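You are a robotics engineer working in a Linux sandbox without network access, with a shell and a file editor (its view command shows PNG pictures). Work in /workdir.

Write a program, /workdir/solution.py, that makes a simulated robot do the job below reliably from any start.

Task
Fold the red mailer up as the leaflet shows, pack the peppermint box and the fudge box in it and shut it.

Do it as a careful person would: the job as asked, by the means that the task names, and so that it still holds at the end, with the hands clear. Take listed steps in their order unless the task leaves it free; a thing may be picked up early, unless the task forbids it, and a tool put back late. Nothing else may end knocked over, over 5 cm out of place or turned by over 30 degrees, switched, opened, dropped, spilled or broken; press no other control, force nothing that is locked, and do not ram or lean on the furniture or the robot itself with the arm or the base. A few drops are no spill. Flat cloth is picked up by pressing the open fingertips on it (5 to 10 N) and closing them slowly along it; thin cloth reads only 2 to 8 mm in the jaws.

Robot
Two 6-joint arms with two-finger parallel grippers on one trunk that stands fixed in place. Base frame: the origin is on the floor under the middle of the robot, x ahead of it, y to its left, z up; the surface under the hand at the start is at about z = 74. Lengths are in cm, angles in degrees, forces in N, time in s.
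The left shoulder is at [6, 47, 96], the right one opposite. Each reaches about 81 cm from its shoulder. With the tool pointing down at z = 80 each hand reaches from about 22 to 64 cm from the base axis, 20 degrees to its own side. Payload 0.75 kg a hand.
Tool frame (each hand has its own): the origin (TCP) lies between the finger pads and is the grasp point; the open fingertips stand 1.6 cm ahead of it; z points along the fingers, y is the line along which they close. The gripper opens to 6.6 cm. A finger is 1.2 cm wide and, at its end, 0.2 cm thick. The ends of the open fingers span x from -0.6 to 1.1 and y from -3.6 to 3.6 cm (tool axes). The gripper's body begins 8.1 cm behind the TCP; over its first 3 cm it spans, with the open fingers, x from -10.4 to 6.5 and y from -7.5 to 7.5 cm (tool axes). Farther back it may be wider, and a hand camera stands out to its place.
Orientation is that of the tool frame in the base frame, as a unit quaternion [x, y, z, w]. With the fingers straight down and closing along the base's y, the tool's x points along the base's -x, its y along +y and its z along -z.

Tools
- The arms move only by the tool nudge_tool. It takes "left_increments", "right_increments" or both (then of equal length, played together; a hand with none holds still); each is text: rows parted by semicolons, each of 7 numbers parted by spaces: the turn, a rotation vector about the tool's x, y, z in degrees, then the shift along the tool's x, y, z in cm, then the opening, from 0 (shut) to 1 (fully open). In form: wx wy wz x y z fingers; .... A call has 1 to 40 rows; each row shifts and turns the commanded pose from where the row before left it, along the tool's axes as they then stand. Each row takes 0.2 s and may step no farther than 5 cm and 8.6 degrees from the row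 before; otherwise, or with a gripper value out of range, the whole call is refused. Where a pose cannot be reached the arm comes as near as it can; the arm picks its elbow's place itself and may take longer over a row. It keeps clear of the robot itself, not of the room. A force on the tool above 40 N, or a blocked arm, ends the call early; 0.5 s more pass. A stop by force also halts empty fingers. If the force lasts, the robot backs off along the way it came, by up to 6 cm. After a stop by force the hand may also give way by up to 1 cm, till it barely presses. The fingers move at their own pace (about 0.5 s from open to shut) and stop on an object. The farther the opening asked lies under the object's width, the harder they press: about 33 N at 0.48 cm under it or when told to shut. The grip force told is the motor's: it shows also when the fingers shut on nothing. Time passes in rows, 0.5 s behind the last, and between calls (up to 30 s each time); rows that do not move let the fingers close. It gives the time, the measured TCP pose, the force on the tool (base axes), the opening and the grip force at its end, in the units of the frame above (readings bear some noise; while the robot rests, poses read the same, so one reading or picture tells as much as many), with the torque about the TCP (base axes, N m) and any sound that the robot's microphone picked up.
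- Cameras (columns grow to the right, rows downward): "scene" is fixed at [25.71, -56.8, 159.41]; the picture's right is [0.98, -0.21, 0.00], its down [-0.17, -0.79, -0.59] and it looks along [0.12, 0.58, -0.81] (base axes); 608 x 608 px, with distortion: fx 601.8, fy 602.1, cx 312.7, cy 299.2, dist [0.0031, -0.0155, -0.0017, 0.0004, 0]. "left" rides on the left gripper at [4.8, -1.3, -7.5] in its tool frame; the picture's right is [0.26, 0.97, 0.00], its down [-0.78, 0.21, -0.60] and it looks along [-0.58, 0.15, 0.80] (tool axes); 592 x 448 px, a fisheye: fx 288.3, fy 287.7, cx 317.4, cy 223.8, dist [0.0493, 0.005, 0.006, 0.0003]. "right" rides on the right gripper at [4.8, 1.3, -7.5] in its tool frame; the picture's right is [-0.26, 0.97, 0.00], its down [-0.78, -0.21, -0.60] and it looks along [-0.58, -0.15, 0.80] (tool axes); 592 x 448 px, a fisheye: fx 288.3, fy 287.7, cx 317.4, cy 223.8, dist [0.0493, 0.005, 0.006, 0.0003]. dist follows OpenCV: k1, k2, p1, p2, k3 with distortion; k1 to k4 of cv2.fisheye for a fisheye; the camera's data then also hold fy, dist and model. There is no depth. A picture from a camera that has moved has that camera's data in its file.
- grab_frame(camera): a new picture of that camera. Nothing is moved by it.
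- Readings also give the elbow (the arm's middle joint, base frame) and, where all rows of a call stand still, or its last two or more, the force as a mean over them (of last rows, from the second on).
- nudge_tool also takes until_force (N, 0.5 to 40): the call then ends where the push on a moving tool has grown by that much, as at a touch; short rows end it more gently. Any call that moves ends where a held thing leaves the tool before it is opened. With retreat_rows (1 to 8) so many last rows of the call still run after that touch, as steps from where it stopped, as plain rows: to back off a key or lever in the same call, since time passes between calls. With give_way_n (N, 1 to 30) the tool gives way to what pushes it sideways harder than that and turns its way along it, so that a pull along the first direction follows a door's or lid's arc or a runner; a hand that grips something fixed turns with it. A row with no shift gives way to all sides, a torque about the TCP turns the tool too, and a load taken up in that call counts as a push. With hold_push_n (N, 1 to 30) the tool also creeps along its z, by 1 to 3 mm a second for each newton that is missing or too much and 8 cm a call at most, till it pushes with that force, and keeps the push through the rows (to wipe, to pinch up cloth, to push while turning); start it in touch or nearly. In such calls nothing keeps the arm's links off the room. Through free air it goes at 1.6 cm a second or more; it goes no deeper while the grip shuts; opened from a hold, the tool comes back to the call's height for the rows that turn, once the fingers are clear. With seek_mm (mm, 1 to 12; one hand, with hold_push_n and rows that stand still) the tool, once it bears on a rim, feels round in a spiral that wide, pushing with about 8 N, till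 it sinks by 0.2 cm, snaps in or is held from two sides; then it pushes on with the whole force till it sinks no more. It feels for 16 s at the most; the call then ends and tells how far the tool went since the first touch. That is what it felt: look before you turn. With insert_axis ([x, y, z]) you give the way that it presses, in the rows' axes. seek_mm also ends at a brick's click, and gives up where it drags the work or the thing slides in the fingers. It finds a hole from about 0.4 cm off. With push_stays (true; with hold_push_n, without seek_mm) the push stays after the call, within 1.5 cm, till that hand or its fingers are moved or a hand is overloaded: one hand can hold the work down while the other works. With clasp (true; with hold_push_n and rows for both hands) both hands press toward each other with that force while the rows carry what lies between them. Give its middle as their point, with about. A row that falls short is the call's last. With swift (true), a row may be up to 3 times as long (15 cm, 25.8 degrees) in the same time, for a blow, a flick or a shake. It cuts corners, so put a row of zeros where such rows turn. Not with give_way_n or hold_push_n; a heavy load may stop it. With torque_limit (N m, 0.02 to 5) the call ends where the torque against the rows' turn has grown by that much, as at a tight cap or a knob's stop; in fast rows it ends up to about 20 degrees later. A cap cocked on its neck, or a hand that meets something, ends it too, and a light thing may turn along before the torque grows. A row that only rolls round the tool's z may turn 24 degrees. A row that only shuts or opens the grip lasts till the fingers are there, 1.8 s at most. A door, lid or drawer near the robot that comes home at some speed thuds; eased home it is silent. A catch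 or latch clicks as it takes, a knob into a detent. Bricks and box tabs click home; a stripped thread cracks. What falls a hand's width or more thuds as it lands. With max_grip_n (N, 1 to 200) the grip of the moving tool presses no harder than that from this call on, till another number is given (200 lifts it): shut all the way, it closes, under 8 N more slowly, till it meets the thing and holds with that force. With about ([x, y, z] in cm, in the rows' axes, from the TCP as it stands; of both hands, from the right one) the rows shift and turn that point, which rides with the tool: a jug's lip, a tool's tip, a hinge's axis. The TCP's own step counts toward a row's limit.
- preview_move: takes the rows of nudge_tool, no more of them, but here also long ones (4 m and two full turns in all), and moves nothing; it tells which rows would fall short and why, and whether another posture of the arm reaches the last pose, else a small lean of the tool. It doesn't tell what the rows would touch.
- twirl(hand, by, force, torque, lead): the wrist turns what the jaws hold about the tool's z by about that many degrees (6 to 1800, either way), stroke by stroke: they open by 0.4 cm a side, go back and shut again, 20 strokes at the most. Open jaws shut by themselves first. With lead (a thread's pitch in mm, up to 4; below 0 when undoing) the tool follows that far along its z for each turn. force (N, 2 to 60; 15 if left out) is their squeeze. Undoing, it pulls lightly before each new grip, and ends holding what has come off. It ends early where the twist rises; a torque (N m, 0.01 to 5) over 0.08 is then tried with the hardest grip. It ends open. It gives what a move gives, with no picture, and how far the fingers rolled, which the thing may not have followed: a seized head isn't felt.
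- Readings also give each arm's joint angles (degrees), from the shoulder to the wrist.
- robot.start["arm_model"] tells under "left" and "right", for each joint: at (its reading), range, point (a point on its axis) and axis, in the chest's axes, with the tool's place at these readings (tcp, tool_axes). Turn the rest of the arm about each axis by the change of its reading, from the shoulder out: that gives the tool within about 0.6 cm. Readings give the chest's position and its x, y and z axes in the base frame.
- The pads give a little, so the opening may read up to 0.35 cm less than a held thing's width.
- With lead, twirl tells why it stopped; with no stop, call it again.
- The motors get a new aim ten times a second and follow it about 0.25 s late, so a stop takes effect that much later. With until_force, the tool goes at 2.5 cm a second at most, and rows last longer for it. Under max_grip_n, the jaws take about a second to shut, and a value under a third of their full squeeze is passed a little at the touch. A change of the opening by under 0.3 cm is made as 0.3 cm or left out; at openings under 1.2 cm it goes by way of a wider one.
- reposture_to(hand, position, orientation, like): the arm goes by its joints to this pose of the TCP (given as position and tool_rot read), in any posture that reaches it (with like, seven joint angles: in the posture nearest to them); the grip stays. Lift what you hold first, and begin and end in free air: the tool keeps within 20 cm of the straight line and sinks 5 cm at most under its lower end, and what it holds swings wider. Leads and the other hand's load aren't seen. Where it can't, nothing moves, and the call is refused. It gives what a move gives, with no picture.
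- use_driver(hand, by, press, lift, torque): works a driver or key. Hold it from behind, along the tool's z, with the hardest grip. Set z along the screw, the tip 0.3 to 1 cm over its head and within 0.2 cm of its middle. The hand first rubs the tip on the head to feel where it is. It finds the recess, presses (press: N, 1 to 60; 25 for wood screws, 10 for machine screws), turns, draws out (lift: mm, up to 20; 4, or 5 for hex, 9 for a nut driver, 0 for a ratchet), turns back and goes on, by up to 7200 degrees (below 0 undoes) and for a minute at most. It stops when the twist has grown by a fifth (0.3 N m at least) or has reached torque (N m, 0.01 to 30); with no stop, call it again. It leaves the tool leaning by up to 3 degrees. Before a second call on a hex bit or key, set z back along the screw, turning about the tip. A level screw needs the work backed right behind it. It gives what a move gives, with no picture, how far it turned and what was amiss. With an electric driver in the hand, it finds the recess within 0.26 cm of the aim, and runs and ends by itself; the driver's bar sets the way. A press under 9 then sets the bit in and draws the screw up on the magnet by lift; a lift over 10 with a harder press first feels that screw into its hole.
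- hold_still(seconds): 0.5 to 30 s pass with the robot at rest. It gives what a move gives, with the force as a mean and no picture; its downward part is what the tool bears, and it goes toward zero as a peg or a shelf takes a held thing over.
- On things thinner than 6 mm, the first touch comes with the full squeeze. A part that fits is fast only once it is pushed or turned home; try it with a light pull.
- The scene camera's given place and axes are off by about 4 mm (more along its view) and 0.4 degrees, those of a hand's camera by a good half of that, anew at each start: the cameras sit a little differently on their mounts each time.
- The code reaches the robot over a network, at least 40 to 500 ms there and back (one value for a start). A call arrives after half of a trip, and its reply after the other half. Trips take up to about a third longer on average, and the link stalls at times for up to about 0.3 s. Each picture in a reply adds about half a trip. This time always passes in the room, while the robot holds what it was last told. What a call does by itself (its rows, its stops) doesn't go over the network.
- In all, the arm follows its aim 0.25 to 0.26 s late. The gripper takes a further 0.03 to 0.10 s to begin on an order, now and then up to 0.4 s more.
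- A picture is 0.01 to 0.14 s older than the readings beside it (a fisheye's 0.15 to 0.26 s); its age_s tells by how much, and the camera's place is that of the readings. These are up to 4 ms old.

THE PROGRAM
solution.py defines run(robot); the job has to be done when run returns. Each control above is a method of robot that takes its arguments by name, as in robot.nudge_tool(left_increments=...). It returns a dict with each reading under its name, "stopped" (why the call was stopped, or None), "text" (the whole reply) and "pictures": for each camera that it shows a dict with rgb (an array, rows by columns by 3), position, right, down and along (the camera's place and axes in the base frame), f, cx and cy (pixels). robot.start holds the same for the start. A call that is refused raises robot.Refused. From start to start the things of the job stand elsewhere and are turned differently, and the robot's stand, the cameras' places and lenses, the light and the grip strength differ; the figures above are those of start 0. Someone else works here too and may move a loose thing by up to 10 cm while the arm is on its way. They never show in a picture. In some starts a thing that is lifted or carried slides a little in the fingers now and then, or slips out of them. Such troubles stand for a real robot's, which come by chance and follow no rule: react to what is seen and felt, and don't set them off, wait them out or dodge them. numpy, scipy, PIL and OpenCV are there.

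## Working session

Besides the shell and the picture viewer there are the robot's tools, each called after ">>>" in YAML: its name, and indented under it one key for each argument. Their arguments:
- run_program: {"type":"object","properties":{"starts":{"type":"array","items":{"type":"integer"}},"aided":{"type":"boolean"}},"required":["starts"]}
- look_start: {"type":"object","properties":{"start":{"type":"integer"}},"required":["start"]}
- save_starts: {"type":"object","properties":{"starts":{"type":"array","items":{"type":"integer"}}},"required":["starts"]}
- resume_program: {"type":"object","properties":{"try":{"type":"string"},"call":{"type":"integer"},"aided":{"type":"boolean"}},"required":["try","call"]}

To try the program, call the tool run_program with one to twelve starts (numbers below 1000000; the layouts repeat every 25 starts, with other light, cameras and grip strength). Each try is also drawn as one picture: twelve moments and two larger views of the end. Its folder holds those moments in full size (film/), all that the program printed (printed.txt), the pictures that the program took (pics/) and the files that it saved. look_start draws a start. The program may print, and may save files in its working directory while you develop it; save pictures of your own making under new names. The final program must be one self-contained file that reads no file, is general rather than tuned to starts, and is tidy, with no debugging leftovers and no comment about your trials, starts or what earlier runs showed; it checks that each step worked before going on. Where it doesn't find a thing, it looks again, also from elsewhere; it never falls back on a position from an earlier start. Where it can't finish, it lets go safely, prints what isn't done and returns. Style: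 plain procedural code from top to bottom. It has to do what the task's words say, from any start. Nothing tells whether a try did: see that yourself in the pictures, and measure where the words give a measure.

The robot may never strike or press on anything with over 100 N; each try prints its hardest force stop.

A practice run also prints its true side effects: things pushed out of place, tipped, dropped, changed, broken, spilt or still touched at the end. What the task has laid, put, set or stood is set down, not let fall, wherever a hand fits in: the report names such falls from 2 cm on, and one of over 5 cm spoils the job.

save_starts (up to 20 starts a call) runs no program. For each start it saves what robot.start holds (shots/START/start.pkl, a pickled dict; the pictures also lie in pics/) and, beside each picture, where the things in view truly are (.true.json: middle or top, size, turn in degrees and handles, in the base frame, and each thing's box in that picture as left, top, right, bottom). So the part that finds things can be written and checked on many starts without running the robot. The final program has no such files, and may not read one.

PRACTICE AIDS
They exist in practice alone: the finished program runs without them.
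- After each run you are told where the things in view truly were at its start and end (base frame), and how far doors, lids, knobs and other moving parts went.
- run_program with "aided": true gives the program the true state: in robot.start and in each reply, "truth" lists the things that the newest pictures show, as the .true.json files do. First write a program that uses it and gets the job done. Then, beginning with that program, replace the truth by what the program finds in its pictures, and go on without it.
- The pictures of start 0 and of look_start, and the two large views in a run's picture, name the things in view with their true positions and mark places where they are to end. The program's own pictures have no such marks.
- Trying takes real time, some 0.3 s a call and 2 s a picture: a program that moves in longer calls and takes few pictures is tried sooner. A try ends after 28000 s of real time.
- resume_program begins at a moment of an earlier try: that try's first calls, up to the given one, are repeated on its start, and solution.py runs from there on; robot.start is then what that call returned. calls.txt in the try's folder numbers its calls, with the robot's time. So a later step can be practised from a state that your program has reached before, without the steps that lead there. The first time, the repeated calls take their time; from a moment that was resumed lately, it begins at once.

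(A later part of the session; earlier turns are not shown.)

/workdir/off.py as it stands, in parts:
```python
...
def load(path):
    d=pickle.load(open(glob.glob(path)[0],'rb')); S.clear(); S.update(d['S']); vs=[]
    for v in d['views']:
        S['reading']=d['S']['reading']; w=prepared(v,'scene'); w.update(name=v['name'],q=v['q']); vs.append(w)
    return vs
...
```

```bash
cd /workdir; cat src/c_see.py src/d_survey.py src/e_hold.py
```

```text
# ---------------------------------------------------------------- the mailer's shape
CARD = 0.3
FLOOR, WALL, EAR, SIDE_WALL, WING = 5.65, 6.31, 9.49, 9.82, 8.7


def both_halves(points):
    return points + [(u, -v) for u, v in points[::-1]]


def panel_table():
    """For each panel of the flat blank: its parent, a point of its crease, its outward direction, its outline."""
    table = {'floor': (None, (FLOOR, 0), (-1, 0), both_halves([(-FLOOR, SIDE_WALL), (FLOOR, SIDE_WALL)])),
             'front': ('floor', (-FLOOR, 0), (-1, 0), both_halves([(-11.97, 9.7), (-FLOOR, 9.7)])),
             'back': ('floor', (FLOOR, 0), (1, 0), both_halves([(FLOOR, 9.7), (11.96, 9.7)])),
             'lid': ('back', (11.96, 0), (1, 0), both_halves([(11.96, 8.9), (23, 8.9)])),
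             'flap': ('lid', (23, 0), (1, 0),
                      both_halves([(23, 8.36), (26.75, 8.35), (27.56, 7.99), (28.48, 7.18), (28.8, 6.37)]))}
    ear = [(5.95, EAR), (5.95, 14.4), (6.3, 14.87), (10.17, 14.87), (11.57, 12.45), (11.76, 9.81), (11.76, EAR)]
    wing = [(12.1, WING), (12.34, 9.82), (12.95, 11), (13.94, 12.2), (16.82, 14.25), (20.44, 14.23), (22.41, WING)]
    for hand, s in SIDE.items():
        for name, parent, crease, outline in (
                ('front ear', 'front', EAR, [(-u, v) for u, v in ear]), ('back ear', 'back', EAR, ear),
                ('wing', 'lid', WING, wing),
                ('outer', 'floor', SIDE_WALL, [(-5.84, SIDE_WALL), (-5.81, 16.13), (5.81, 16.13), (5.84, SIDE_WALL)]),
                ('top', hand + ' outer', 16.13, [(-5.42, 16.13), (-5.4, 16.8), (5.4, 16.8), (5.42, 16.13)]),
                ('inner', hand + ' top', 16.8, [(-5.38, 16.8), (-5.12, 23.07), (5.12, 23.07), (5.38, 16.8)])):
            table[hand + ' ' + name] = parent, (0, s * crease), (0, s), [(u, s * v) for u, v in outline]
    return table


def rim_of(outline):
    """Points round a panel's two faces, and the rim's direction at each."""
    points, ways = [], []
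    for a, b in zip(A(outline), np.roll(outline, -1, 0)):
        n = int(np.linalg.norm(b - a) / 0.5) + 1
        points += [a + (b - a) * i / n for i in range(n)]
        ways += [unit(b - a) * (0 < i < n and n > 2) for i in range(n)]
    return (A([[*p, z] for z in (0, CARD) for p in points]), A([[*w, 0] for z in (0, CARD) for w in ways]))


PANELS = panel_table()
RIMS = {name: rim_of(PANELS[name][3]) for name in PANELS}


def panel_frames(fold):
    """Turn and shift of each panel from its place in the flat blank, for crease angles in degrees."""
    frames = {None: (np.eye(3), np.zeros(3))}
    for name, (parent, crease, outward, _) in PANELS.items():
        R0, t0 = frames[parent]
        R, pivot = turned(A([outward[1], -outward[0], 0]) * fold.get(name, 0) * RAD), A([*crease, CARD / 2])
        frames[name] = R0 @ R, t0 + R0 @ (pivot - R @ pivot)
    return frames


def on_panel(name, point, **changed):
    """Where a point of the flat blank is, with the creases as known or as changed."""
    R, t = panel_frames({**S['fold'], **changed})[name]
    return R @ A(point, float) + t


def rim_points(fold):
    frames = panel_frames(fold)
    return (np.vstack([points @ frames[name][0].T + frames[name][1] for name, (points, _) in RIMS.items()]),
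            np.vstack([ways @ frames[name][0].T for name, (_, ways) in RIMS.items()]))


def place_mailer(x, y, angle):
    S['origin'], S['axes'] = A([x, y, S['origin'][2]]), rz(angle)


def mailer_place():
    return A([*S['origin'][:2], np.arctan2(S['axes'][1, 0], S['axes'][0, 0])])


# ---------------------------------------------------------------- seeing
def pixels(cam, q):
    """Picture places of points given in the camera's axes."""
    d = cam['dist']
    if cam['model'] == 'fisheye':
        r = np.hypot(q[..., 0], q[..., 1]) + 1e-9
        a = np.arctan2(r, q[..., 2])
        b = np.minimum(a, 1.5) ** 2
        k = a * (1 + b * (d[0] + b * (d[1] + b * (d[2] + b * d[3])))) / r
        x, y = q[..., 0] * k, q[..., 1] * k
    else:
        x, y = q[..., 0] / q[..., 2], q[..., 1] / q[..., 2]
        r2 = np.minimum(x * x + y * y, 2)
        k = 1 + d[0] * r2 + d[1] * r2 ** 2 + d[4] * r2 ** 3
        x, y = x * k + 2 * d[2] * x * y + d[3] * (r2 + 2 * x * x), y * k + d[2] * (r2 + 2 * y * y) + 2 * d[3] * x * y
    return np.stack([cam['f'] * x + cam['cx'], cam['fy'] * y + cam['cy']], -1)


def camera_pose(view):
    """Where the camera truly was, in the base frame, by the calibration so far."""
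    p = A(view['position'], float)
    R = Rot.from_matrix(np.stack([view['right'], view['down'], view['along']], 1)).as_matrix()
    if view['name'] == 'scene':
        shift = S['scene_shift']
        return p + shift[:3], turned(shift[3:]) @ R
    arm = S['arm'][view['name']]
    p0, R0 = chain(view['name'], view['q'])[:2]
    p1, R1 = chain(view['name'], view['q'] + arm['offset'])[:2]
    p, R = p1 + R1 @ R0.T @ (p - p0), R1 @ R0.T @ R
    return p + R @ arm['mount'][:3], R @ turned(arm['mount'][3:])


def camera_at_mailer(view):
    p, R = camera_pose(view)
    return S['axes'].T @ (p - S['origin']), S['axes'].T @ R


def prepared(picture, name):
    """The picture with maps of what is red and of what is too light to be the robot."""
    view = dict(picture, name=name, q=None if name == 'scene' else read_joints(name))
    rgb = view['rgb'].astype(np.float32)
    view['red'] = cv2.GaussianBlur((rgb[..., 0] - np.maximum(rgb[..., 1], 0.9 * rgb[..., 2])) / (rgb[..., 0] + 25),
                                   (0, 0), 0.7)
    grey, card = rgb.mean(2), view['red'] > 0.35
    view['light'] = (grey > 0.75 * (np.median(grey[card]) if card.any() else 70)).astype(np.float32)
    view['votes'] = np.where(view['red'] > 0.33, 1, -view['light'] * (view['red'] < 0.25))
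    return view


def look(*names):
    wait(0.5)
    views = []
    for name in names:
        reply = S['robot'].grab_frame(camera=name)
        note_picture(reply)
        views.append(prepared(reply['pictures'][name], name))
    return views


def sample(image, uv):
    return map_coordinates(image, [uv[..., 1], uv[..., 0]], order=1, mode='constant', cval=np.nan)


def find_blank(views):
    """Slides the flat blank's shape over a plan of what is red; returns how well it fits."""
    cell = 0.5
    X, Y = np.meshgrid(np.arange(-10, 90, cell), np.arange(-60, 60, cell), indexing='ij')
    table = np.stack([X, Y, np.full(X.shape, S['origin'][2] + CARD)], -1)
    votes = np.zeros(X.shape, np.float32)
    for view in views:
        p, R = camera_pose(view)
        q = (table - p) @ R
        votes += (q[..., 2] > 1) * np.nan_to_num(sample(view['votes'], pixels(view, q)))
    votes = np.clip(votes, -1, 1)
    best = (-np.inf,)
    for angle in np.arange(-180, 180, 3) * RAD:
        shape = np.zeros((133, 133), np.float32)
        for panel in PANELS.values():
            cv2.fillPoly(shape, [np.round((panel[3] @ rz(angle)[:2, :2].T)[:, ::-1] / cell + 66).astype(np.int32)], 1)
        shape = 2 * shape - cv2.dilate(shape, np.ones((9, 9)))
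        score = cv2.matchTemplate(votes, shape, cv2.TM_CCORR) / np.abs(shape).sum()
        i, j = np.unravel_index(score.argmax(), score.shape)
        best = max(best, (score[i, j], X[i + 66, 0], Y[0, j + 66], angle))
    place_mailer(*best[1:])
    return best[0]


def drawn(view, uv):
    """The mailer's shape in the picture, from the picture places of its rim points."""
    mask, first = np.zeros(view['red'].shape, np.uint8), 0
    for points, _ in RIMS.values():
        under, over = np.round(uv[first:first + len(points)] * 16).astype(np.int32).reshape(2, -1, 2)
        first += len(points)
        for shape in ([under], [over], [under, over]):
            cv2.fillPoly(mask, shape, 1, shift=4)
    return mask.astype(np.float32)


def red_edges(view, p, R, reach):
    """Rim points that stand against the background, where red ends near each, and the edge's normal."""
    points, ways = rim_points(S['fold'])
    uv = pixels(view, (points - p) @ R)
    mask = drawn(view, uv)
    along = pixels(view, (points + 0.05 * ways - p) @ R) - uv
    n = along[:, ::-1] * [1, -1] / (np.linalg.norm(along, axis=1)[:, None] + 1e-9)
    n *= np.sign(sample(mask, uv - 2 * n) - sample(mask, uv + 2 * n))[:, None]
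    n = np.nan_to_num(n)
    chosen = np.flatnonzero((sample(mask, uv + 1.5 * n) < 0.3) & (sample(mask, uv + 5 * n) < 0.1)
                            & (sample(mask, uv - 4 * n) > 0.9))
    uv, n = uv[chosen], n[chosen]
    s = np.arange(-reach - 3, reach + 3.01, 0.5)
    lines = uv[:, None] + s[None, :, None] * n[:, None]
    red, light = sample(view['red'], lines), np.nan_to_num(sample(view['light'], lines))
    drop = np.nan_to_num(red[:, :-8] - red[:, 8:]) * (light[:, 8:] > 0.5) * (np.nan_to_num(red[:, :-8]) > 0.3)
    i, j = np.arange(len(uv)), np.argmax(drop * (1 - 0.3 * np.abs(s[4:-4]) / (reach + 3)), 1)
    near = red[i[:, None], np.clip(j[:, None] + np.arange(-1, 10), 0, len(s) - 1)]
    share = np.clip((near - near[:, -1:]) / (near[:, :1] - near[:, -1:] + 1e-9), 0, 1)
    offset = s[j + 4] - 2.75 + 0.5 * share.sum(1)
    found = (drop[i, j] > 0.2) & np.isfinite(offset)
    return chosen[found], (uv + np.nan_to_num(offset)[:, None] * n)[found], n[found]


def edge_misses(view, p, R, points):
    chosen, uv, n = view['edges']
    return ((pixels(view, (points[chosen] - p) @ R) - uv) * n).sum(1)


def robust_fit(misses, x, spread, scale, rounds=4):
    """Gauss-Newton on misses(x), blind to misses far over scale, with x held near 0 by its spread."""
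    prior = np.diag(1 / A(spread) ** 2)
    for _ in range(rounds):
        r = misses(x)
        J = np.stack([(misses(x + 1e-5 * e) - r) / 1e-5 for e in np.eye(len(x))], 1)
        w = 1 / (1 + (r / scale) ** 2) / scale ** 2
        x = x - np.linalg.solve(J.T @ (J * w[:, None]) + prior, J.T @ (w * r) + prior @ x)
    return x


def match_blank(view):
    """Fits the camera's pose to the flat blank and keeps the edges that agree; False if too few do."""
    p, R = camera_at_mailer(view)
    points, x = rim_points(S['fold'])[0], np.zeros(6)

    def misses(x):
        return edge_misses(view, p + x[:3], turned(x[3:]) @ R, points)
    for reach in (36, 30, 20, 12, 8, 5, 3, 3):
        view['edges'] = red_edges(view, p + x[:3], turned(x[3:]) @ R, reach)
        if len(view['edges'][0]) < 30:
            return False
        x = robust_fit(misses, x, [1.5, 1.5, 1, 0.06, 0.06, 0.06], reach / 4)
    close = np.abs(misses(x)) < 0.8
    view['edges'] = [column[close] for column in view['edges']]
    return close.sum() >= 70 and close.mean() > 0.7


def calibrate(groups):
    """Fits joint offsets, camera mounts and the blank's place in each group of views."""
    places, points = A([place for place, views in groups]), rim_points(S['fold'])[0]

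    def misses(x):
        for i, hand in enumerate(HANDS):
            S['arm'][hand].update(offset=x[12 * i:12 * i + 6], mount=x[12 * i + 6:12 * i + 12])
        S['scene_shift'] = x[24:30]
        result = []
        for place, (_, views) in zip(places + x[30:].reshape(-1, 3), groups):
            place_mailer(*place)
            result += [edge_misses(view, *camera_at_mailer(view), points) for view in views]
        return np.concatenate(result)
    arm = [0.7 * RAD] * 3 + [2 * RAD] * 3 + [0.2] * 3 + [0.2 * RAD] * 3
    spread = arm + arm + [0.6] * 3 + [0.4 * RAD] * 3 + [5, 5, 0.2] * len(groups)
    x = np.zeros(len(spread))
    for scale in (20, 5, 1.5):
        x = robust_fit(misses, x, A(spread) / 4, scale, rounds=2)
    return np.median(np.abs(misses(x)))


def overlap(views, fold):
    """How much red, less background, the mailer's shape covers with these crease angles."""
    points, score = rim_points(fold)[0], 0
    for view in views:
        p, R = camera_at_mailer(view)
        score += (drawn(view, pixels(view, (points - p) @ R)) * view['votes']).sum()
    return score


def scan(views, name, angles):
    """Sets a crease to the angle that suits the pictures best."""
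    S['fold'][name] = max(angles, key=lambda angle: overlap(views, {**S['fold'], name: angle}))


def fit_mailer(views, creases=(), reaches=(24, 16, 10, 6, 4, 3)):
    """Fits the mailer's place and the named creases to the pictures; returns the share of edges that agree."""
    place, fold = mailer_place(), dict(S['fold'])
    cameras = [camera_pose(view) for view in views]

    def misses(x):
        place_mailer(*(place + x[:3]))
        S['fold'].update({name: fold[name] + change / RAD for name, change in zip(creases, x[3:])})
        points = rim_points(S['fold'])[0] @ S['axes'].T + S['origin']
        return np.concatenate([edge_misses(view, *camera, points) for view, camera in zip(views, cameras)])
    x = np.zeros(3 + len(creases))
    for reach in reaches:
        for view in views:
            view['edges'] = red_edges(view, *camera_at_mailer(view), reach)
        x = robust_fit(misses, x, [0.4, 0.4, 0.03] + [0.06] * len(creases), max(reach / 4, 1.2), rounds=3)
        close = np.abs(misses(x)) < 2
    return close.sum() / (len(close) + 10)


# ---------------------------------------------------------------- finding the mailer
def leaning(hand, lean, swing=0, roll=0):
    """Tool axes leaning in from the hand's own side, swung forward about z and rolled about the fingers."""
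    s = SIDE[hand]
    return rz(s * swing * RAD) @ rx(-s * lean * RAD) @ np.diag([-1., 1, -1]) @ rz(-s * roll * RAD)


def survey():
    views = [prepared(picture, name) for name, picture in S['robot'].start['pictures'].items()]
    note('find', find_blank(views), mailer_place())
    views = []
    for u, v, z, lean, swing, roll in ((0, 13, 22, 15, 0, 0), (6, 12, 12, 25, 25, 40), (-2, 14, 9, 20, -10, 90),
                                       (2, 18, 8, 45, -25, 30), (9, 16, 10, 20, 0, -25), (0, 10, 11, 15, 60, 0),
                                       (1, 14, 14, 40, -30, 80)):
        centre = S['axes'] @ [u, 0, 0]
        move(**{hand: stance(S['axes'].T @ (centre + [0, SIDE[hand] * v, z]), S['axes'].T @ leaning(hand, lean, swing, roll), 1)
                for hand in HANDS}, step=3.5)
        settle(*HANDS, tries=0)
        views += [view for view in look(*HANDS) if match_blank(view)]
    views += [view for view in look('scene') if match_blank(view)]
    keep('survey', views)
    note('calibrated', [len(v['edges'][0]) for v in views], calibrate([(mailer_place(), views)]), mailer_place() / [1, 1, RAD], [S['arm'][h]['offset'] / RAD for h in HANDS])


# ---------------------------------------------------------------- holding and dragging the mailer
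UP = A([0., 0, 1])


def shifted(st, by, push=(0, 0, 0), opening=None):
    return st[0] + by, st[1], st[2] if opening is None else opening, A(push, float)


def press_down(force, **stances):
    """Sets shut fingertips down on their points from above and keeps them pressed there."""
    move(**{hand: shifted(st, 1.2 * UP) for hand, st in stances.items()})
    move(step=0.3, **{hand: shifted(st, 0.45 * UP) for hand, st in stances.items()})
    move(step=0.1, **{hand: shifted(st, -0.1 * UP) for hand, st in stances.items()})
    return move(step=0.05, **{hand: pressing(hand, -force * UP) for hand in stances})


def lift_off(*hands, by=3):
    move(step=0.5, **{hand: [shifted(where(hand), 0 * UP), shifted(where(hand), UP)] for hand in hands})
    move(**{hand: shifted(aimed(hand), (by - 1) * UP) for hand in hands})


def drag(goal, u, v):
    """Slides the mailer to a place (x, y, angle) under two fingertips that start at u on its middle line."""
    place = mailer_place()
    press_down(7, **{hand: stance([u, SIDE[hand] * v, CARD + 0.05], S['axes'].T @ leaning(hand, 25))
                     for hand in HANDS})
    paths = {}
    for hand in HANDS:
        p, R, opening, push = aimed(hand)
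        paths[hand] = []
        for x, y, angle in np.linspace(place, goal, 6)[1:]:
            there = A([x, y, S['origin'][2]]) + rz(angle) @ p
            paths[hand].append((S['axes'].T @ (there - S['origin']), R, opening, push))
    move(step=0.8, **paths)
    lift_off(*HANDS)
    place_mailer(*goal)


def locate(u=0, creases=()):
    """Looks at the mailer from both sides and fits its place."""
    move(**{hand: stance([u, SIDE[hand] * 13, 14], S['axes'].T @ leaning(hand, 20), 1) for hand in HANDS})
    settle(*HANDS, tries=0)
    views = look(*HANDS)
    agree = fit_mailer(views, creases)
    belief('located %.2f' % agree); state('   ', [])
    keep('locate', views)
    return agree


def bring_to(goal, u, v, creases=()):
    for attempt in range(3):
        miss = np.abs(mailer_place() - goal)
        if np.all(miss < [0.8, 1.2, 2.5 * RAD]):
            return
        drag(goal, u, v)
        locate(u, creases)
```

```bash
cd /workdir; cat src/dev.py off.py mk.sh lg.sh; ls runs | tail -20
```

```text
import os, pickle, glob, time
SH={'red mailer front wall':'F','red mailer back wall':'B','red mailer lid':'L','red mailer tuck flap':'T'}
for s_,a_ in(('left','l'),('right','r')):
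    for n_,b_ in (('front ear','fe'),('back ear','be'),('outer wall','o'),('wall top','t'),('inner wall','i'),('lid wing','w')): SH[f'red mailer {s_} {n_}']=a_+b_
np.set_printoptions(precision=2,suppress=True,linewidth=200)
def note(*a):
    with open('log.txt','a') as f: print(*a,file=f)
def note_picture(reply):
    if 'truth' in reply: S['reading']['truth']=reply['truth']
def state(tag,hands=HANDS):
    s=''
    for t in sorted(S['reading'].get('truth',[]),key=lambda t:SH.get(t['name'],'')):
        if t['name']=='red mailer':
            p=S['axes'].T@(A(t['centre'])-S['origin']); s=f"M({p[0]:.1f},{p[1]:.1f},{p[2]:.1f},y{t['yaw']+90-mailer_place()[2]/RAD:.0f},t{t['tilt']:.0f}) "+s
        elif t['name'] in SH and abs(t['now'])>0.9: s+=f"{SH[t['name']]}={t['now']:.0f} "
    for h in hands:
        p=where(h)[0]; e=p-aimed(h)[0]; f=S['axes'].T@A(S['reading'][h+'_wrist_force'])
        s+=f"|{h[0]} {p[0]:.1f},{p[1]:.1f},{p[2]:.1f} e{e[0]:.1f},{e[1]:.1f},{e[2]:.1f} f{np.linalg.norm(f):.0f} "
        if S['arm'][h]['opening']<0.05 and S['reading'][h+'_width']>0.05 or abs(S['arm'][h]['opening']*6.6-S['reading'][h+'_width'])>.2: s+=f"w{S['reading'][h+'_width']:.2f} "
    note(tag,s)
class Counter:
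    def __init__(self,robot,n): self.r=robot; self.n=n; self.start=robot.start; self.Refused=robot.Refused
    def __getattr__(self,k):
        def f(**kw):
            self.n+=1; return getattr(self.r,k)(**kw)
        return f
def stages(robot,steps):
    first=0
    if robot.start['clock']>0:
        t0=robot.start['clock']; me=os.getcwd().split('_')[-1]; best=None
        for f in sorted(glob.glob('/workdir/runs/*_%s/ck_*.pkl'%me))[::-1]:
            dt=abs(float(f.split('ck_')[1][:-4])-t0)
            if dt>4: continue
            c=pickle.load(open(f,'rb')); dp=sum(np.linalg.norm(A(c['S']['reading'][h+'_position'])-robot.start[h+'_position']) for h in HANDS)
            if dp<2 and (best is None or dp+0.2*dt<best[0]-1e-6): best=(dp+0.2*dt,f,c)
        if best is None: raise SystemExit('no checkpoint')
        d=best[2]; note('from',best[1][14:],'%.2f'%best[0]); d['S']['reading'].update({k:v for k,v in robot.start.items() if k!='pictures'})
        S.update(d['S']); S['robot']=Counter(robot,d['n']); first=[s.__name__ for s in steps].index(d['name'])+1
    else: set_up(Counter(robot,0))
    for s in steps[first:]:
        try: s()
        except Trouble as e: note('TROUBLE',e); return
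        S['reading'].update(S['robot'].hold_still(seconds=0.5)); S['reading'].pop('pictures',None)
        pickle.dump(dict(S={k:v for k,v in S.items() if k!='robot'},n=S['robot'].n,name=s.__name__),open('ck_%.1f.pkl'%S['reading']['clock'],'wb'))
        state('== %s done, call %d, t=%.0f'%(s.__name__,S['robot'].n,S['reading']['clock']))

MY={'front':'F','back':'B','lid':'L','flap':'T'}
for s_,a_ in(('left','l'),('right','r')):
    for n_,b_ in (('front ear','fe'),('back ear','be'),('outer','o'),('top','t'),('inner','i'),('wing','w')): MY[f'{s_} {n_}']=a_+b_
def belief(tag):
    note(tag,'place',mailer_place()/[1,1,RAD],' '.join(f'{MY[k]}={v:.0f}' for k,v in S['fold'].items() if abs(v)>0.9))
def true_fold():
    inv={v:k for k,v in MY.items()}
    return {inv[SH[t['name']]]:t['now'] for t in S['reading'].get('truth',[]) if t['name'] in SH}
def overlay(view,name=None):
    im=np.ascontiguousarray(view['rgb'][...,::-1]); p,R=camera_at_mailer(view)
    for q in pixels(view,(rim_points(S['fold'])[0]-p)@R):
        if np.all(np.abs(q)<2000): cv2.circle(im,(int(round(q[0])),int(round(q[1]))),0,(0,255,255),-1)
    for q in (view['edges'][1] if 'edges' in view else []): cv2.circle(im,(int(round(q[0])),int(round(q[1]))),1,(255,80,0),-1)
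    if name: cv2.imwrite(name,im)
    return im
def keep(tag,views):
    pickle.dump(dict(S={k:v for k,v in S.items() if k!='robot'},views=[{k:v for k,v in w.items() if k not in('red','light','votes')} for w in views]),open('v_%s_%.0f.pkl'%(tag.replace(' ','_'),S['reading']['clock']),'wb'))
STD=set(['clock','stopped','text','pictures','truth','chest position','chest axes'])
def note_call(reply,rows):
    odd={k:v for k,v in reply.items() if k not in STD and not any(k.startswith(h+'_') or k.startswith(h+' joints allow') for h in HANDS)}
    with open('calls_log.txt','a') as f:
        print(S['robot'].n,'%.0f'%reply['clock'],{h[0]:len(r) for h,r in rows.items()},*[np.round((joints_for(h,*S['arm'][h]['sent'])-read_joints(h))/RAD,1) for h in HANDS],odd or '',file=f)
    if odd: note('ODD',S['robot'].n,odd)
import pickle,glob,json
from solution import *
import solution
def load(path):
    d=pickle.load(open(glob.glob(path)[0],'rb')); S.clear(); S.update(d['S']); vs=[]
    for v in d['views']:
        S['reading']=d['S']['reading']; w=prepared(v,'scene'); w.update(name=v['name'],q=v['q']); vs.append(w)
    return vs
def true_place(n):
    T={t['name']:t for t in json.load(open(f'/workdir/shots/{n}/pics/000_scene.true.json'))['things']}
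    c=A(T['red mailer']['centre'][:2]); P=[];Q=[]
    inv={v:k for k,v in MY.items()}
    for k,t in T.items():
        if 'handles' in t and 'flap' not in k:
            nm=inv[SH[k]]; s=SIDE[nm.split()[0]]
            Q.append((0,s*22.23) if 'inner' in nm else (18.63,s*13.3) if 'wing' in nm else (8.28 if 'back' in nm else -8.28,s*13.94)); P.append(t['handles'][0][:2])
    P=A(P)-c;Q=A(Q); a=np.arctan2((Q[:,0]*P[:,1]-Q[:,1]*P[:,0]).sum(),(P*Q).sum())
    return A([*c,a])

# ---- gripper clearance checker (tool axes, origin at the mid tip)
def _box(x0,x1,y0,y1,d0,d1,h=0.7):
    g=np.stack(np.meshgrid(*[np.linspace(a,b,int(abs(b-a)/h)+2) for a,b in((x0,x1),(y0,y1),(-d0,-d1))]),-1).reshape(-1,3)
    return g
def grip_points(o):
    P=[];N=[]
    for f in(1,-1):
        for d in np.arange(0,9.7,0.25):
            w=min(0.5+0.315*d,2.85);t=min(0.2+0.4*d,2.4)
            for x in np.linspace(-w,w,int(2*w/0.3)+2):
                for y in np.linspace(0,t,int(t/0.3)+2): P.append((x,f*(JAW*o+y),-d));N.append('f%+d'%f)
    for n,b in(('rail',(-3,3,-7.5,7.5,9.7,12.7)),('body',(-3,3,-4,4,12.7,22)),('cam',(3,6.5,-3,3,9,12.5)),('big',(-10.4,-3,-2.5,2.5,10,15))):
        g=_box(*b);P+=list(g);N+=[n]*len(g)
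    return A(P),A(N)
_GP={}
def clear(hand,st,lim=0.8,**changed):
    o=round(st[2],2)
    if o not in _GP:_GP[o]=grip_points(o)
    L,N=_GP[o];P=L@st[1].T+st[0];out=[]
    fr=panel_frames({**S['fold'],**changed})
    for name in PANELS:
        R,t=fr[name];Q=(P-t)@R;dz=np.abs(Q[:,2]-.15)-.15;i=np.flatnonzero(dz<lim)
        if not len(i):continue
        poly=A(PANELS[name][3]);a=poly;b=np.roll(poly,-1,0);e=b-a;q=Q[i,:2][:,None]-a
        tt=np.clip((q*e).sum(-1)/(e*e).sum(-1),0,1);de=np.linalg.norm(q-tt[...,None]*e,axis=-1).min(1)
        cr=e[:,0]*q[...,1]-e[:,1]*q[...,0];ins=(cr>=0).all(1)|(cr<=0).all(1)
        d=np.where(ins,dz[i],np.hypot(de,np.maximum(dz[i],0)))
        if d.min()<lim:
            j=i[d<max(d.min(),0)+0.03];k=j[np.argmin(L[j,2])]
            out.append('%s %.1f(%s d%.1f)'%(MY.get(name,name),d.min(),N[k],-L[k,2]))
    k=P[:,2].argmin()
    if P[k,2]<lim:out.append('table %.1f(%s d%.1f)'%(P[k,2],N[k],-L[k,2]))
    B=P@S['axes'].T+S['origin'];m=np.maximum(B[:,0]-17,B[:,2]-83)
    if m.min()<2:out.append('platform %.1f(%s)'%(m.min(),N[m.argmin()]))
    try:
        R=S['axes']@st[1];q=np.round(joints_for(hand,S['origin']+S['axes']@st[0]-TIP*R[:,2],R)/RAD).astype(int)
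        bad=np.any(q*RAD<LOWEST)or np.any(q*RAD>HIGHEST)
        out.append('q'+str(q.tolist())+(' BAD' if bad else ''))
    except Trouble: out.append('UNREACHABLE')
    return '; '.join(out)
def pts(st):
    o=round(st[2],2)
    if o not in _GP:_GP[o]=grip_points(o)
    return _GP[o][0][::5]@st[1].T+st[0]
def apart(a,b):
    from scipy.spatial import cKDTree
    return cKDTree(pts(a)).query(pts(b))[0].min()
def margin(hand,st,skip=1.5,body=2.3,fold=None,stride=3):
    """least clearance of all but the tip; also joint check"""
    o=round(st[2],2)
    if o not in _GP:_GP[o]=grip_points(o)
    L,N=_GP[o];L=L[::stride];L=L[L[:,2]<-skip];P=L@st[1].T+st[0]
    best=min((P[:,2]-np.where(L[:,2]<-8.9,body,0)).min(),3)
    B=P@S['axes'].T+S['origin'];best=min(best,np.maximum(B[:,0]-17,B[:,2]-83).min()-1)
    fr=panel_frames({**S['fold'],**(fold or {})})
    for name in PANELS:
        R,t=fr[name];Q=(P-t)@R;dz=np.abs(Q[:,2]-.15)-.15;i=np.flatnonzero(dz<best)
        if not len(i):continue
        poly=A(PANELS[name][3]);a=poly;b=np.roll(poly,-1,0);e=b-a;q=Q[i,:2][:,None]-a
        tt=np.clip((q*e).sum(-1)/(e*e).sum(-1),0,1);de=np.linalg.norm(q-tt[...,None]*e,axis=-1).min(1)
        cr=e[:,0]*q[...,1]-e[:,1]*q[...,0];ins=(cr>=0).all(1)|(cr<=0).all(1)
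        best=min(best,np.where(ins,dz[i],np.hypot(de,np.maximum(dz[i],0))).min())
    return best
def joints(hand,st):
    try:
        R=S['axes']@st[1];q=joints_for(hand,S['origin']+S['axes']@st[0]-TIP*R[:,2],R)
    except Trouble: return None
    if np.any(q<LOWEST+.1)or np.any(q>HIGHEST-.05) or q[4]<15*RAD: return None
    return np.round(q/RAD).astype(int)
#!/bin/bash
cd /workdir; cat src/[a-z]_*.py src/dev.py $1 > solution.py; python3 -c "import solution"
#!/bin/bash
cd /workdir; n=$(ls runs | tail -1 | cut -c1-3); for d in runs/${n}_*; do echo "# $d"; cat $d/log.txt; done
034_start7
035_start7
036_start7
037_start7
038_start7
039_start7
040_start7
041_start7
042_start7
043_start0
043_start7
044_start0
044_start7
045_start7
046_start7
047_start7
048_start7
049_start7
050_start7
051_start7
```

View /workdir/start0/pics/000_scene.png

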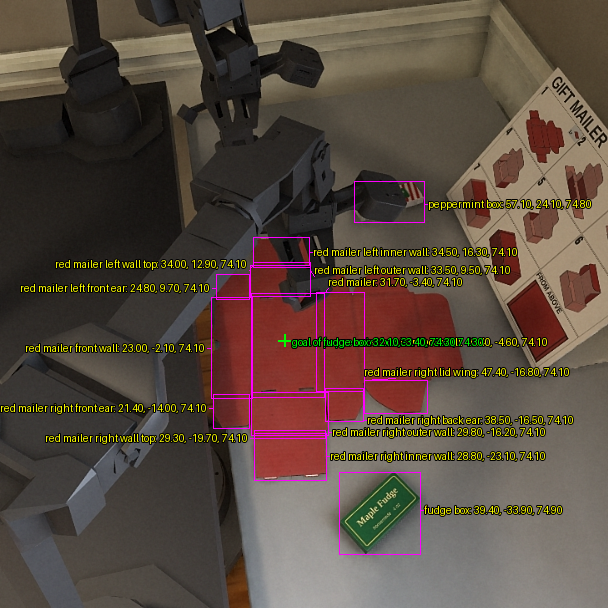

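```bash
cd /workdir; for n in 050 051; do echo "### $n"; cat runs/${n}_start7/log.txt | cut -c1-230; done; ls runs/051_start7; tail -30 runs/051_start7/printed.txt | cut -c1-300
```

```text
### 050
from 049_start7/ck_623.0.pkl 0.05
open M(-0.2,-0.5,0.1,y2,t0) B=90 lbe=87 lfe=-1 lt=1 rbe=90 rfe=90 ri=104 ro=90 rt=75 |r 0.2,-9.9,2.4 e0.0,0.1,0.1 f6 
up M(-0.2,-0.5,0.1,y2,t0) B=90 lbe=87 lfe=-1 lt=1 rbe=90 rfe=90 ri=104 ro=90 rt=75 |r 0.2,-10.0,3.6 e0.0,-0.0,-0.1 f11 
closed 20 M(-0.2,-0.5,0.2,y2,t0) B=90 lbe=87 lfe=-1 lt=1 rbe=90 rfe=90 ri=106 ro=90 rt=74 |r 0.1,-9.9,3.7 e-0.0,0.1,0.0 f13 w0.86 
down 0.9 M(-0.3,-0.5,0.1,y2,t0) B=90 lbe=87 lfe=-1 lt=1 rbe=90 rfe=90 ri=105 ro=90 rt=76 |r 0.1,-10.0,3.5 e-0.1,0.0,0.3 f22 w0.86 
down 0.5 M(-0.3,-0.4,0.1,y2,t0) B=90 lbe=87 lfe=-1 lt=1 rbe=90 rfe=90 ri=104 ro=90 rt=77 |r 0.1,-9.9,3.5 e-0.1,0.1,0.7 f27 w0.86 
open M(-0.2,-0.4,0.1,y2,t0) B=90 lbe=87 lfe=-1 lt=1 rbe=90 rfe=90 ri=103 ro=90 rt=76 |r 0.2,-10.0,2.4 e0.0,-0.0,0.0 f9 
up M(-0.2,-0.5,0.1,y2,t0) B=90 lbe=87 lfe=-1 lt=1 rbe=90 rfe=90 ri=106 ro=90 rt=72 |r 0.1,-10.1,3.5 e-0.0,-0.1,-0.1 f10 
closed 18 M(-0.2,-0.5,0.2,y2,t0) B=90 lbe=86 lfe=-1 lt=1 rbe=90 rfe=90 ri=108 ro=90 rt=72 |r 0.1,-10.0,3.6 e-0.0,0.0,-0.0 f5 w0.86 
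down 0.9 M(-0.2,-0.5,0.1,y2,t0) B=90 lbe=86 lfe=-1 lt=1 rbe=90 rfe=90 ri=104 ro=90 rt=76 |r 0.1,-10.0,3.5 e-0.1,-0.0,0.3 f27 w0.86 
ODD 366 {'heard': 'click, click'}
down 0.5 M(-0.2,-0.5,0.1,y2,t0) B=90 lbe=86 lfe=-1 lt=1 rbe=90 rfe=90 ri=100 ro=90 rt=80 |r 0.1,-10.0,3.4 e-0.1,0.0,0.6 f31 w0.86 
== test4 done, call 370, t=659 M(-0.2,-0.5,0.1,y2,t0) B=90 lbe=86 lfe=-1 lt=1 rbe=90 rfe=90 ri=100 ro=90 rt=80 |l 2.7,9.7,2.9 e-0.2,0.2,-0.2 f5 w0.18 |r 0.1,-10.0,3.4 e0.0,0.0,0.0 f10 w0.86 
### 051
from 045_start7/ck_489.9.pkl 0.04
rolled M(-0.2,-0.4,0.2,y-4,t0) B=90 lbe=94 lfe=-1 lt=1 rbe=103 rfe=104 ri=12 ro=91 rt=44 |l 3.4,9.1,3.3 e0.2,-0.2,0.1 f3 w0.18 |r -0.2,-10.1,9.7 e0.1,-0.4,-0.2 f15 
rolled M(-0.2,-0.4,0.2,y-4,t0) B=90 lbe=94 lfe=-1 lt=1 rbe=97 rfe=92 ri=62 ro=89 rt=80 |l 3.4,9.1,3.2 e0.2,-0.2,0.1 f2 w0.18 |r -0.0,-9.7,3.5 e0.3,0.0,0.1 f8 
pinched 8 1.56 M(-0.1,-0.5,0.2,y-3,t0) B=90 lbe=93 lfe=-1 lt=1 rbe=92 rfe=92 ri=94 ro=90 rt=75 |l 3.4,9.1,3.2 e0.2,-0.2,0.1 f4 w0.18 |r 0.0,-9.6,3.8 e0.3,-0.1,0.1 f3 w1.56 
== roll1 done, call 237, t=518 M(-0.1,-0.5,0.3,y-3,t1) B=90 lbe=93 lfe=-1 lt=1 rbe=92 rfe=92 ri=95 ro=90 rt=75 |l 3.4,9.1,3.2 e0.2,-0.2,0.1 f4 w0.18 |r 0.0,-9.5,3.8 e0.3,-0.1,0.1 f2 w1.56 
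fit 0.88 place [35.46  1.75 10.7 ] F=79 B=82 lbe=90 rfe=90 rbe=90 ro=90 rt=70 ri=110
   M(-0.1,-0.1,0.3,y0,t1) B=82 F=82 L=-1 lbe=93 lfe=-1 rbe=90 rfe=90 ri=111 ro=90 rt=69 
front pushed M(0.5,-0.3,0.4,y-2,t1) B=82 F=91 L=-1 lbe=93 lfe=-1 lo=1 rbe=90 ri=112 ro=90 rt=68 |l -8.8,3.3,4.7 e-0.4,-0.2,0.2 f17 |r 0.7,-9.7,4.0 e0.4,-0.1,0.3 f7 
fit 0.84 place [35.56  2.1  11.56] F=90 B=82 lbe=91 rfe=90 rbe=90 ro=90 rt=70 ri=110
   M(-0.2,-0.4,0.5,y-1,t1) B=82 F=91 L=-1 lbe=93 lfe=-1 rbe=90 ri=112 ro=90 rt=68 
ear pinched M(-0.2,-0.4,0.6,y-1,t1) B=82 F=91 lbe=91 lfe=-1 lt=1 rbe=90 ri=112 ro=90 rt=68 |l 3.5,9.5,3.5 e0.1,-0.0,-0.1 f12 w0.18 |r 0.3,-9.7,4.2 e0.3,0.2,0.5 f2 
back upright M(-0.3,-0.2,0.5,y0,t2) B=90 F=91 lbe=90 lfe=-1 lt=1 rbe=90 ri=112 ro=90 rt=68 |l 2.8,9.6,3.1 e-0.1,0.2,-0.0 f6 w0.18 |r 0.3,-9.6,4.2 e0.3,0.3,0.5 f3 
== square done, call 260, t=554 M(-0.3,-0.2,0.5,y0,t2) B=90 F=91 lbe=90 lfe=-1 lo=1 lt=1 rbe=90 ri=112 ro=90 rt=68 |l 2.8,9.7,3.1 e-0.1,0.2,-0.1 f6 w0.18 |r 0.3,-9.6,4.2 e0.3,0.3,0.5 f4 
stroked 0 M(-0.4,-0.2,0.2,y0,t0) B=91 F=91 lbe=89 lfe=-1 lt=1 rbe=90 ri=103 ro=90 rt=77 |l 2.7,9.8,2.9 e-0.2,0.3,-0.2 f3 w0.18 |r 0.4,-9.6,3.3 e0.1,0.0,0.4 f25 
released M(-0.3,-0.1,0.1,y0,t0) B=91 lbe=89 lfe=-1 lt=1 rbe=90 ri=102 ro=90 rt=77 |l 2.7,9.8,2.9 e-0.2,0.4,-0.3 f6 w0.18 |r 0.3,-9.7,8.3 e0.0,-0.2,-0.4 f9 
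on top M(-0.3,-0.1,0.1,y1,t0) B=91 lbe=88 lfe=-1 lt=1 rbe=90 rfe=90 ri=100 ro=90 rt=80 |l 2.7,9.9,2.9 e-0.2,0.4,-0.2 f6 w0.18 |r 0.5,-9.3,7.2 e0.2,0.1,0.5 f13 w0.36 
pressed 0 M(-0.3,-0.1,0.1,y1,t0) B=91 lbe=88 lfe=-1 lt=1 rbe=91 ri=100 ro=90 rt=80 |l 2.7,9.9,2.9 e-0.2,0.4,-0.2 f5 w0.18 |r 0.5,-9.3,7.2 e0.0,0.0,-0.0 f15 w0.36 
pressed 0 M(-0.3,-0.1,0.1,y1,t0) B=91 lbe=88 lfe=-1 lt=1 rbe=91 ri=100 ro=90 rt=80 |l 2.7,9.9,2.9 e-0.2,0.4,-0.2 f5 w0.18 |r 0.5,-9.3,7.2 e0.0,-0.0,-0.0 f21 w0.36 
pressed 0 M(-0.3,-0.1,0.1,y1,t0) B=91 lbe=88 lfe=-1 lt=1 rbe=91 ri=100 ro=90 rt=80 |l 2.7,9.9,2.9 e-0.2,0.4,-0.3 f6 w0.18 |r 0.5,-9.3,7.2 e0.0,-0.0,-0.0 f27 w0.36 
off M(-0.2,-0.1,0.1,y1,t0) B=91 L=-1 lbe=88 lfe=-1 lt=1 rbe=90 ri=100 ro=90 rt=79 |l 2.7,9.9,2.9 e-0.2,0.4,-0.2 f5 w0.18 |r 0.4,-9.2,10.2 e-0.1,0.1,0.1 f8 w0.34 
== seat1 done, call 288, t=588 M(-0.2,-0.1,0.1,y1,t0) B=91 L=-1 lbe=88 lfe=-1 lt=1 rbe=90 ri=100 ro=90 rt=79 |l 2.7,9.9,2.9 e-0.2,0.4,-0.2 f5 w0.18 |r 0.5,-9.2,10.4 e-0.1,0.2,0.2 f8 w0.34 
fit 0.70 place [35.78  2.1  14.05] F=92 B=91 lbe=95 rfe=90 rbe=90 ro=90 rt=85 ri=95
   M(-0.4,-0.0,0.1,y-1,t0) B=90 F=88 L=-1 lfe=-1 lt=1 rbe=90 rfe=90 ri=100 ro=90 rt=80 
TROUBLE the left arm cannot take a posture: [ 61.  18. 136. 116.   7.  51.]
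calls.txt
calls_log.txt
ck_517.5.pkl
ck_553.8.pkl
ck_588.3.pkl
film
film.png
log.txt
pics
printed.txt
solution.py
v_check_527.pkl
v_check_541.pkl
v_check_601.pkl
```

```bash
cd /workdir; grep -n -i "click\|heard" runs/051_start7/* runs/050_start7/* 2>/dev/null | grep -v solution.py | cut -c1-250 | head; sed -n 265,290p runs/051_start7/calls.txt | cut -c1-200; ls runs/051_start7/pics | tail -5; python3 -c "
import json
d=json.load(open('shots/0/pics/000_scene.true.json'))
for t in d['things']: print(t)
" | cut -c1-420
```

```text
runs/050_start7/calls_log.txt:11:366 655 {'r': 8} [-0.3  0.5  0.1  0.6  0.2 -0.3] [-0.4  4.2  0.9  0.9 -0.6  0.3] {'heard': 'click, click'}
runs/050_start7/log.txt:11:ODD 366 {'heard': 'click, click'}
265 561.4 s nudge_tool
266 563.3 s nudge_tool
267 564.5 s hold_still
268 564.8 s grab_frame
269 566.1 s nudge_tool
270 567.0 s nudge_tool
271 568.0 s nudge_tool
272 571.5 s nudge_tool
273 572.8 s hold_still
274 573.0 s grab_frame
275 576.3 s nudge_tool
276 577.6 s hold_still
277 577.8 s grab_frame
278 578.9 s nudge_tool
279 580.1 s hold_still
280 580.4 s grab_frame
281 581.5 s nudge_tool
282 582.7 s hold_still
283 583.0 s grab_frame
284 584.5 s nudge_tool
285 585.4 s nudge_tool
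286 586.7 s hold_still
287 586.9 s grab_frame
288 588.3 s hold_still
289 589.9 s nudge_tool
290 591.2 s nudge_tool
327_scene.png
331_scene.json
331_scene.png
339_left.json
339_left.png
{'name': 'red mailer', 'centre': [31.7, -3.4, 74.1], 'size': [19.6, 11.3, 0.3], 'yaw': -98.0, 'tilt': 0, 'foot_top_z': [74.0, 74.3], 'box': [251, 293, 324, 397]}
{'name': 'peppermint box', 'centre': [57.1, 24.1, 74.8], 'size': [13.5, 4.8, 1.7], 'yaw': 10.0, 'tilt': 0, 'foot_top_z': [74.0, 75.7], 'box': [354, 181, 424, 222]}
{'name': 'red mailer inside', 'top': [32.1, -3.4, 74.3], 'size': [15.2, 8.6], 'yaw': -98.0}
{'name': 'fudge box', 'centre': [39.4, -33.9, 74.9], 'size': [10.5, 5.2, 1.8], 'yaw': 30.0, 'tilt': 0, 'foot_top_z': [74.0, 75.8], 'box': [339, 472, 420, 554]}
{'name': 'red mailer right outer wall', 'centre': [29.8, -16.2, 74.1], 'moves': 'turns', 'axis': [-0.99, 0.14, 0.0], 'pivot': [30.3, -13.1, 74.1], 'now': -0.0, 'shut_open': [90.0, 0.0], 'box': [251, 392, 328, 435]}
{'name': 'red mailer right wall top', 'centre': [29.3, -19.7, 74.1], 'moves': 'turns', 'axis': [-0.99, 0.14, 0.0], 'pivot': [29.4, -19.3, 74.1], 'now': 0.0, 'shut_open': [90.0, 0.0], 'box': [254, 430, 325, 438]}
{'name': 'red mailer right back ear', 'centre': [38.5, -16.5, 74.1], 'handles': [[37.9, -18.4, 74.1]], 'moves': 'turns', 'axis': [-0.99, 0.14, 0.0], 'pivot': [39.1, -14.0, 74.1], 'now': 0.0, 'shut_open': [90.0, 0.0], 'box': [325, 388, 363, 421]}
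{'name': 'red mailer right inner wall', 'centre': [28.8, -23.1, 74.1], 'handles': [[28.5, -25.4, 74.1]], 'moves': 'turns', 'axis': [-0.99, 0.14, 0.0], 'pivot': [29.3, -20.0, 74.1], 'now': 0.0, 'shut_open': [90.0, 0.0], 'box': [254, 433, 326, 480]}
{'name': 'red mailer right front ear', 'centre': [21.4, -14.0, 74.1], 'handles': [[21.5, -16.0, 74.1]], 'moves': 'turns', 'axis': [-0.99, 0.14, 0.0], 'pivot': [21.5, -11.5, 74.1], 'now': -0.0, 'shut_open': [90.0, 0.0], 'box': [213, 394, 249, 428]}
{'name': 'red mailer back wall', 'centre': [40.4, -4.6, 74.1], 'moves': 'turns', 'axis': [-0.14, -0.99, 0.0], 'pivot': [37.3, -4.2, 74.1], 'now': -0.0, 'shut_open': [90.0, 0.0], 'box': [316, 292, 364, 391]}
{'name': 'red mailer left front ear', 'centre': [24.8, 9.7, 74.1], 'handles': [[25.5, 11.6, 74.1]], 'moves': 'turns', 'axis': [0.99, -0.14, 0.0], 'pivot': [24.2, 7.3, 74.1], 'now': -0.0, 'shut_open': [90.0, 0.0], 'box': [216, 274, 249, 299]}
{'name': 'red mailer left outer wall', 'centre': [33.5, 9.5, 74.1], 'moves': 'turns', 'axis': [0.99, -0.14, 0.0], 'pivot': [33.1, 6.4, 74.1], 'now': -0.0, 'shut_open': [90.0, 0.0], 'box': [250, 265, 310, 296]}
{'name': 'red mailer front wall', 'centre': [23.0, -2.1, 74.1], 'moves': 'turns', 'axis': [0.14, 0.99, 0.0], 'pivot': [26.1, -2.6, 74.1], 'now': 0.0, 'shut_open': [90.0, 0.0], 'box': [211, 297, 252, 398]}
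{'name': 'red mailer right lid wing', 'centre': [47.4, -16.8, 74.1], 'handles': [[48.2, -19.2, 74.1]], 'moves': 'turns', 'axis': [-0.99, 0.14, 0.0], 'pivot': [47.5, -14.5, 74.1], 'now': 0.0, 'shut_open': [90.0, 0.0], 'box': [364, 380, 427, 413]}
{'name': 'red mailer left wall top', 'centre': [34.0, 12.9, 74.1], 'moves': 'turns', 'axis': [0.99, -0.14, 0.0], 'pivot': [34.0, 12.6, 74.1], 'now': 0.0, 'shut_open': [90.0, 0.0], 'box': [253, 262, 310, 267]}
{'name': 'red mailer left inner wall', 'centre': [34.5, 16.3, 74.1], 'handles': [[34.8, 18.6, 74.1]], 'moves': 'turns', 'axis': [0.99, -0.14, 0.0], 'pivot': [34.1, 13.3, 74.1], 'now': 0.0, 'shut_open': [90.0, 0.0], 'box': [253, 237, 309, 265]}
```

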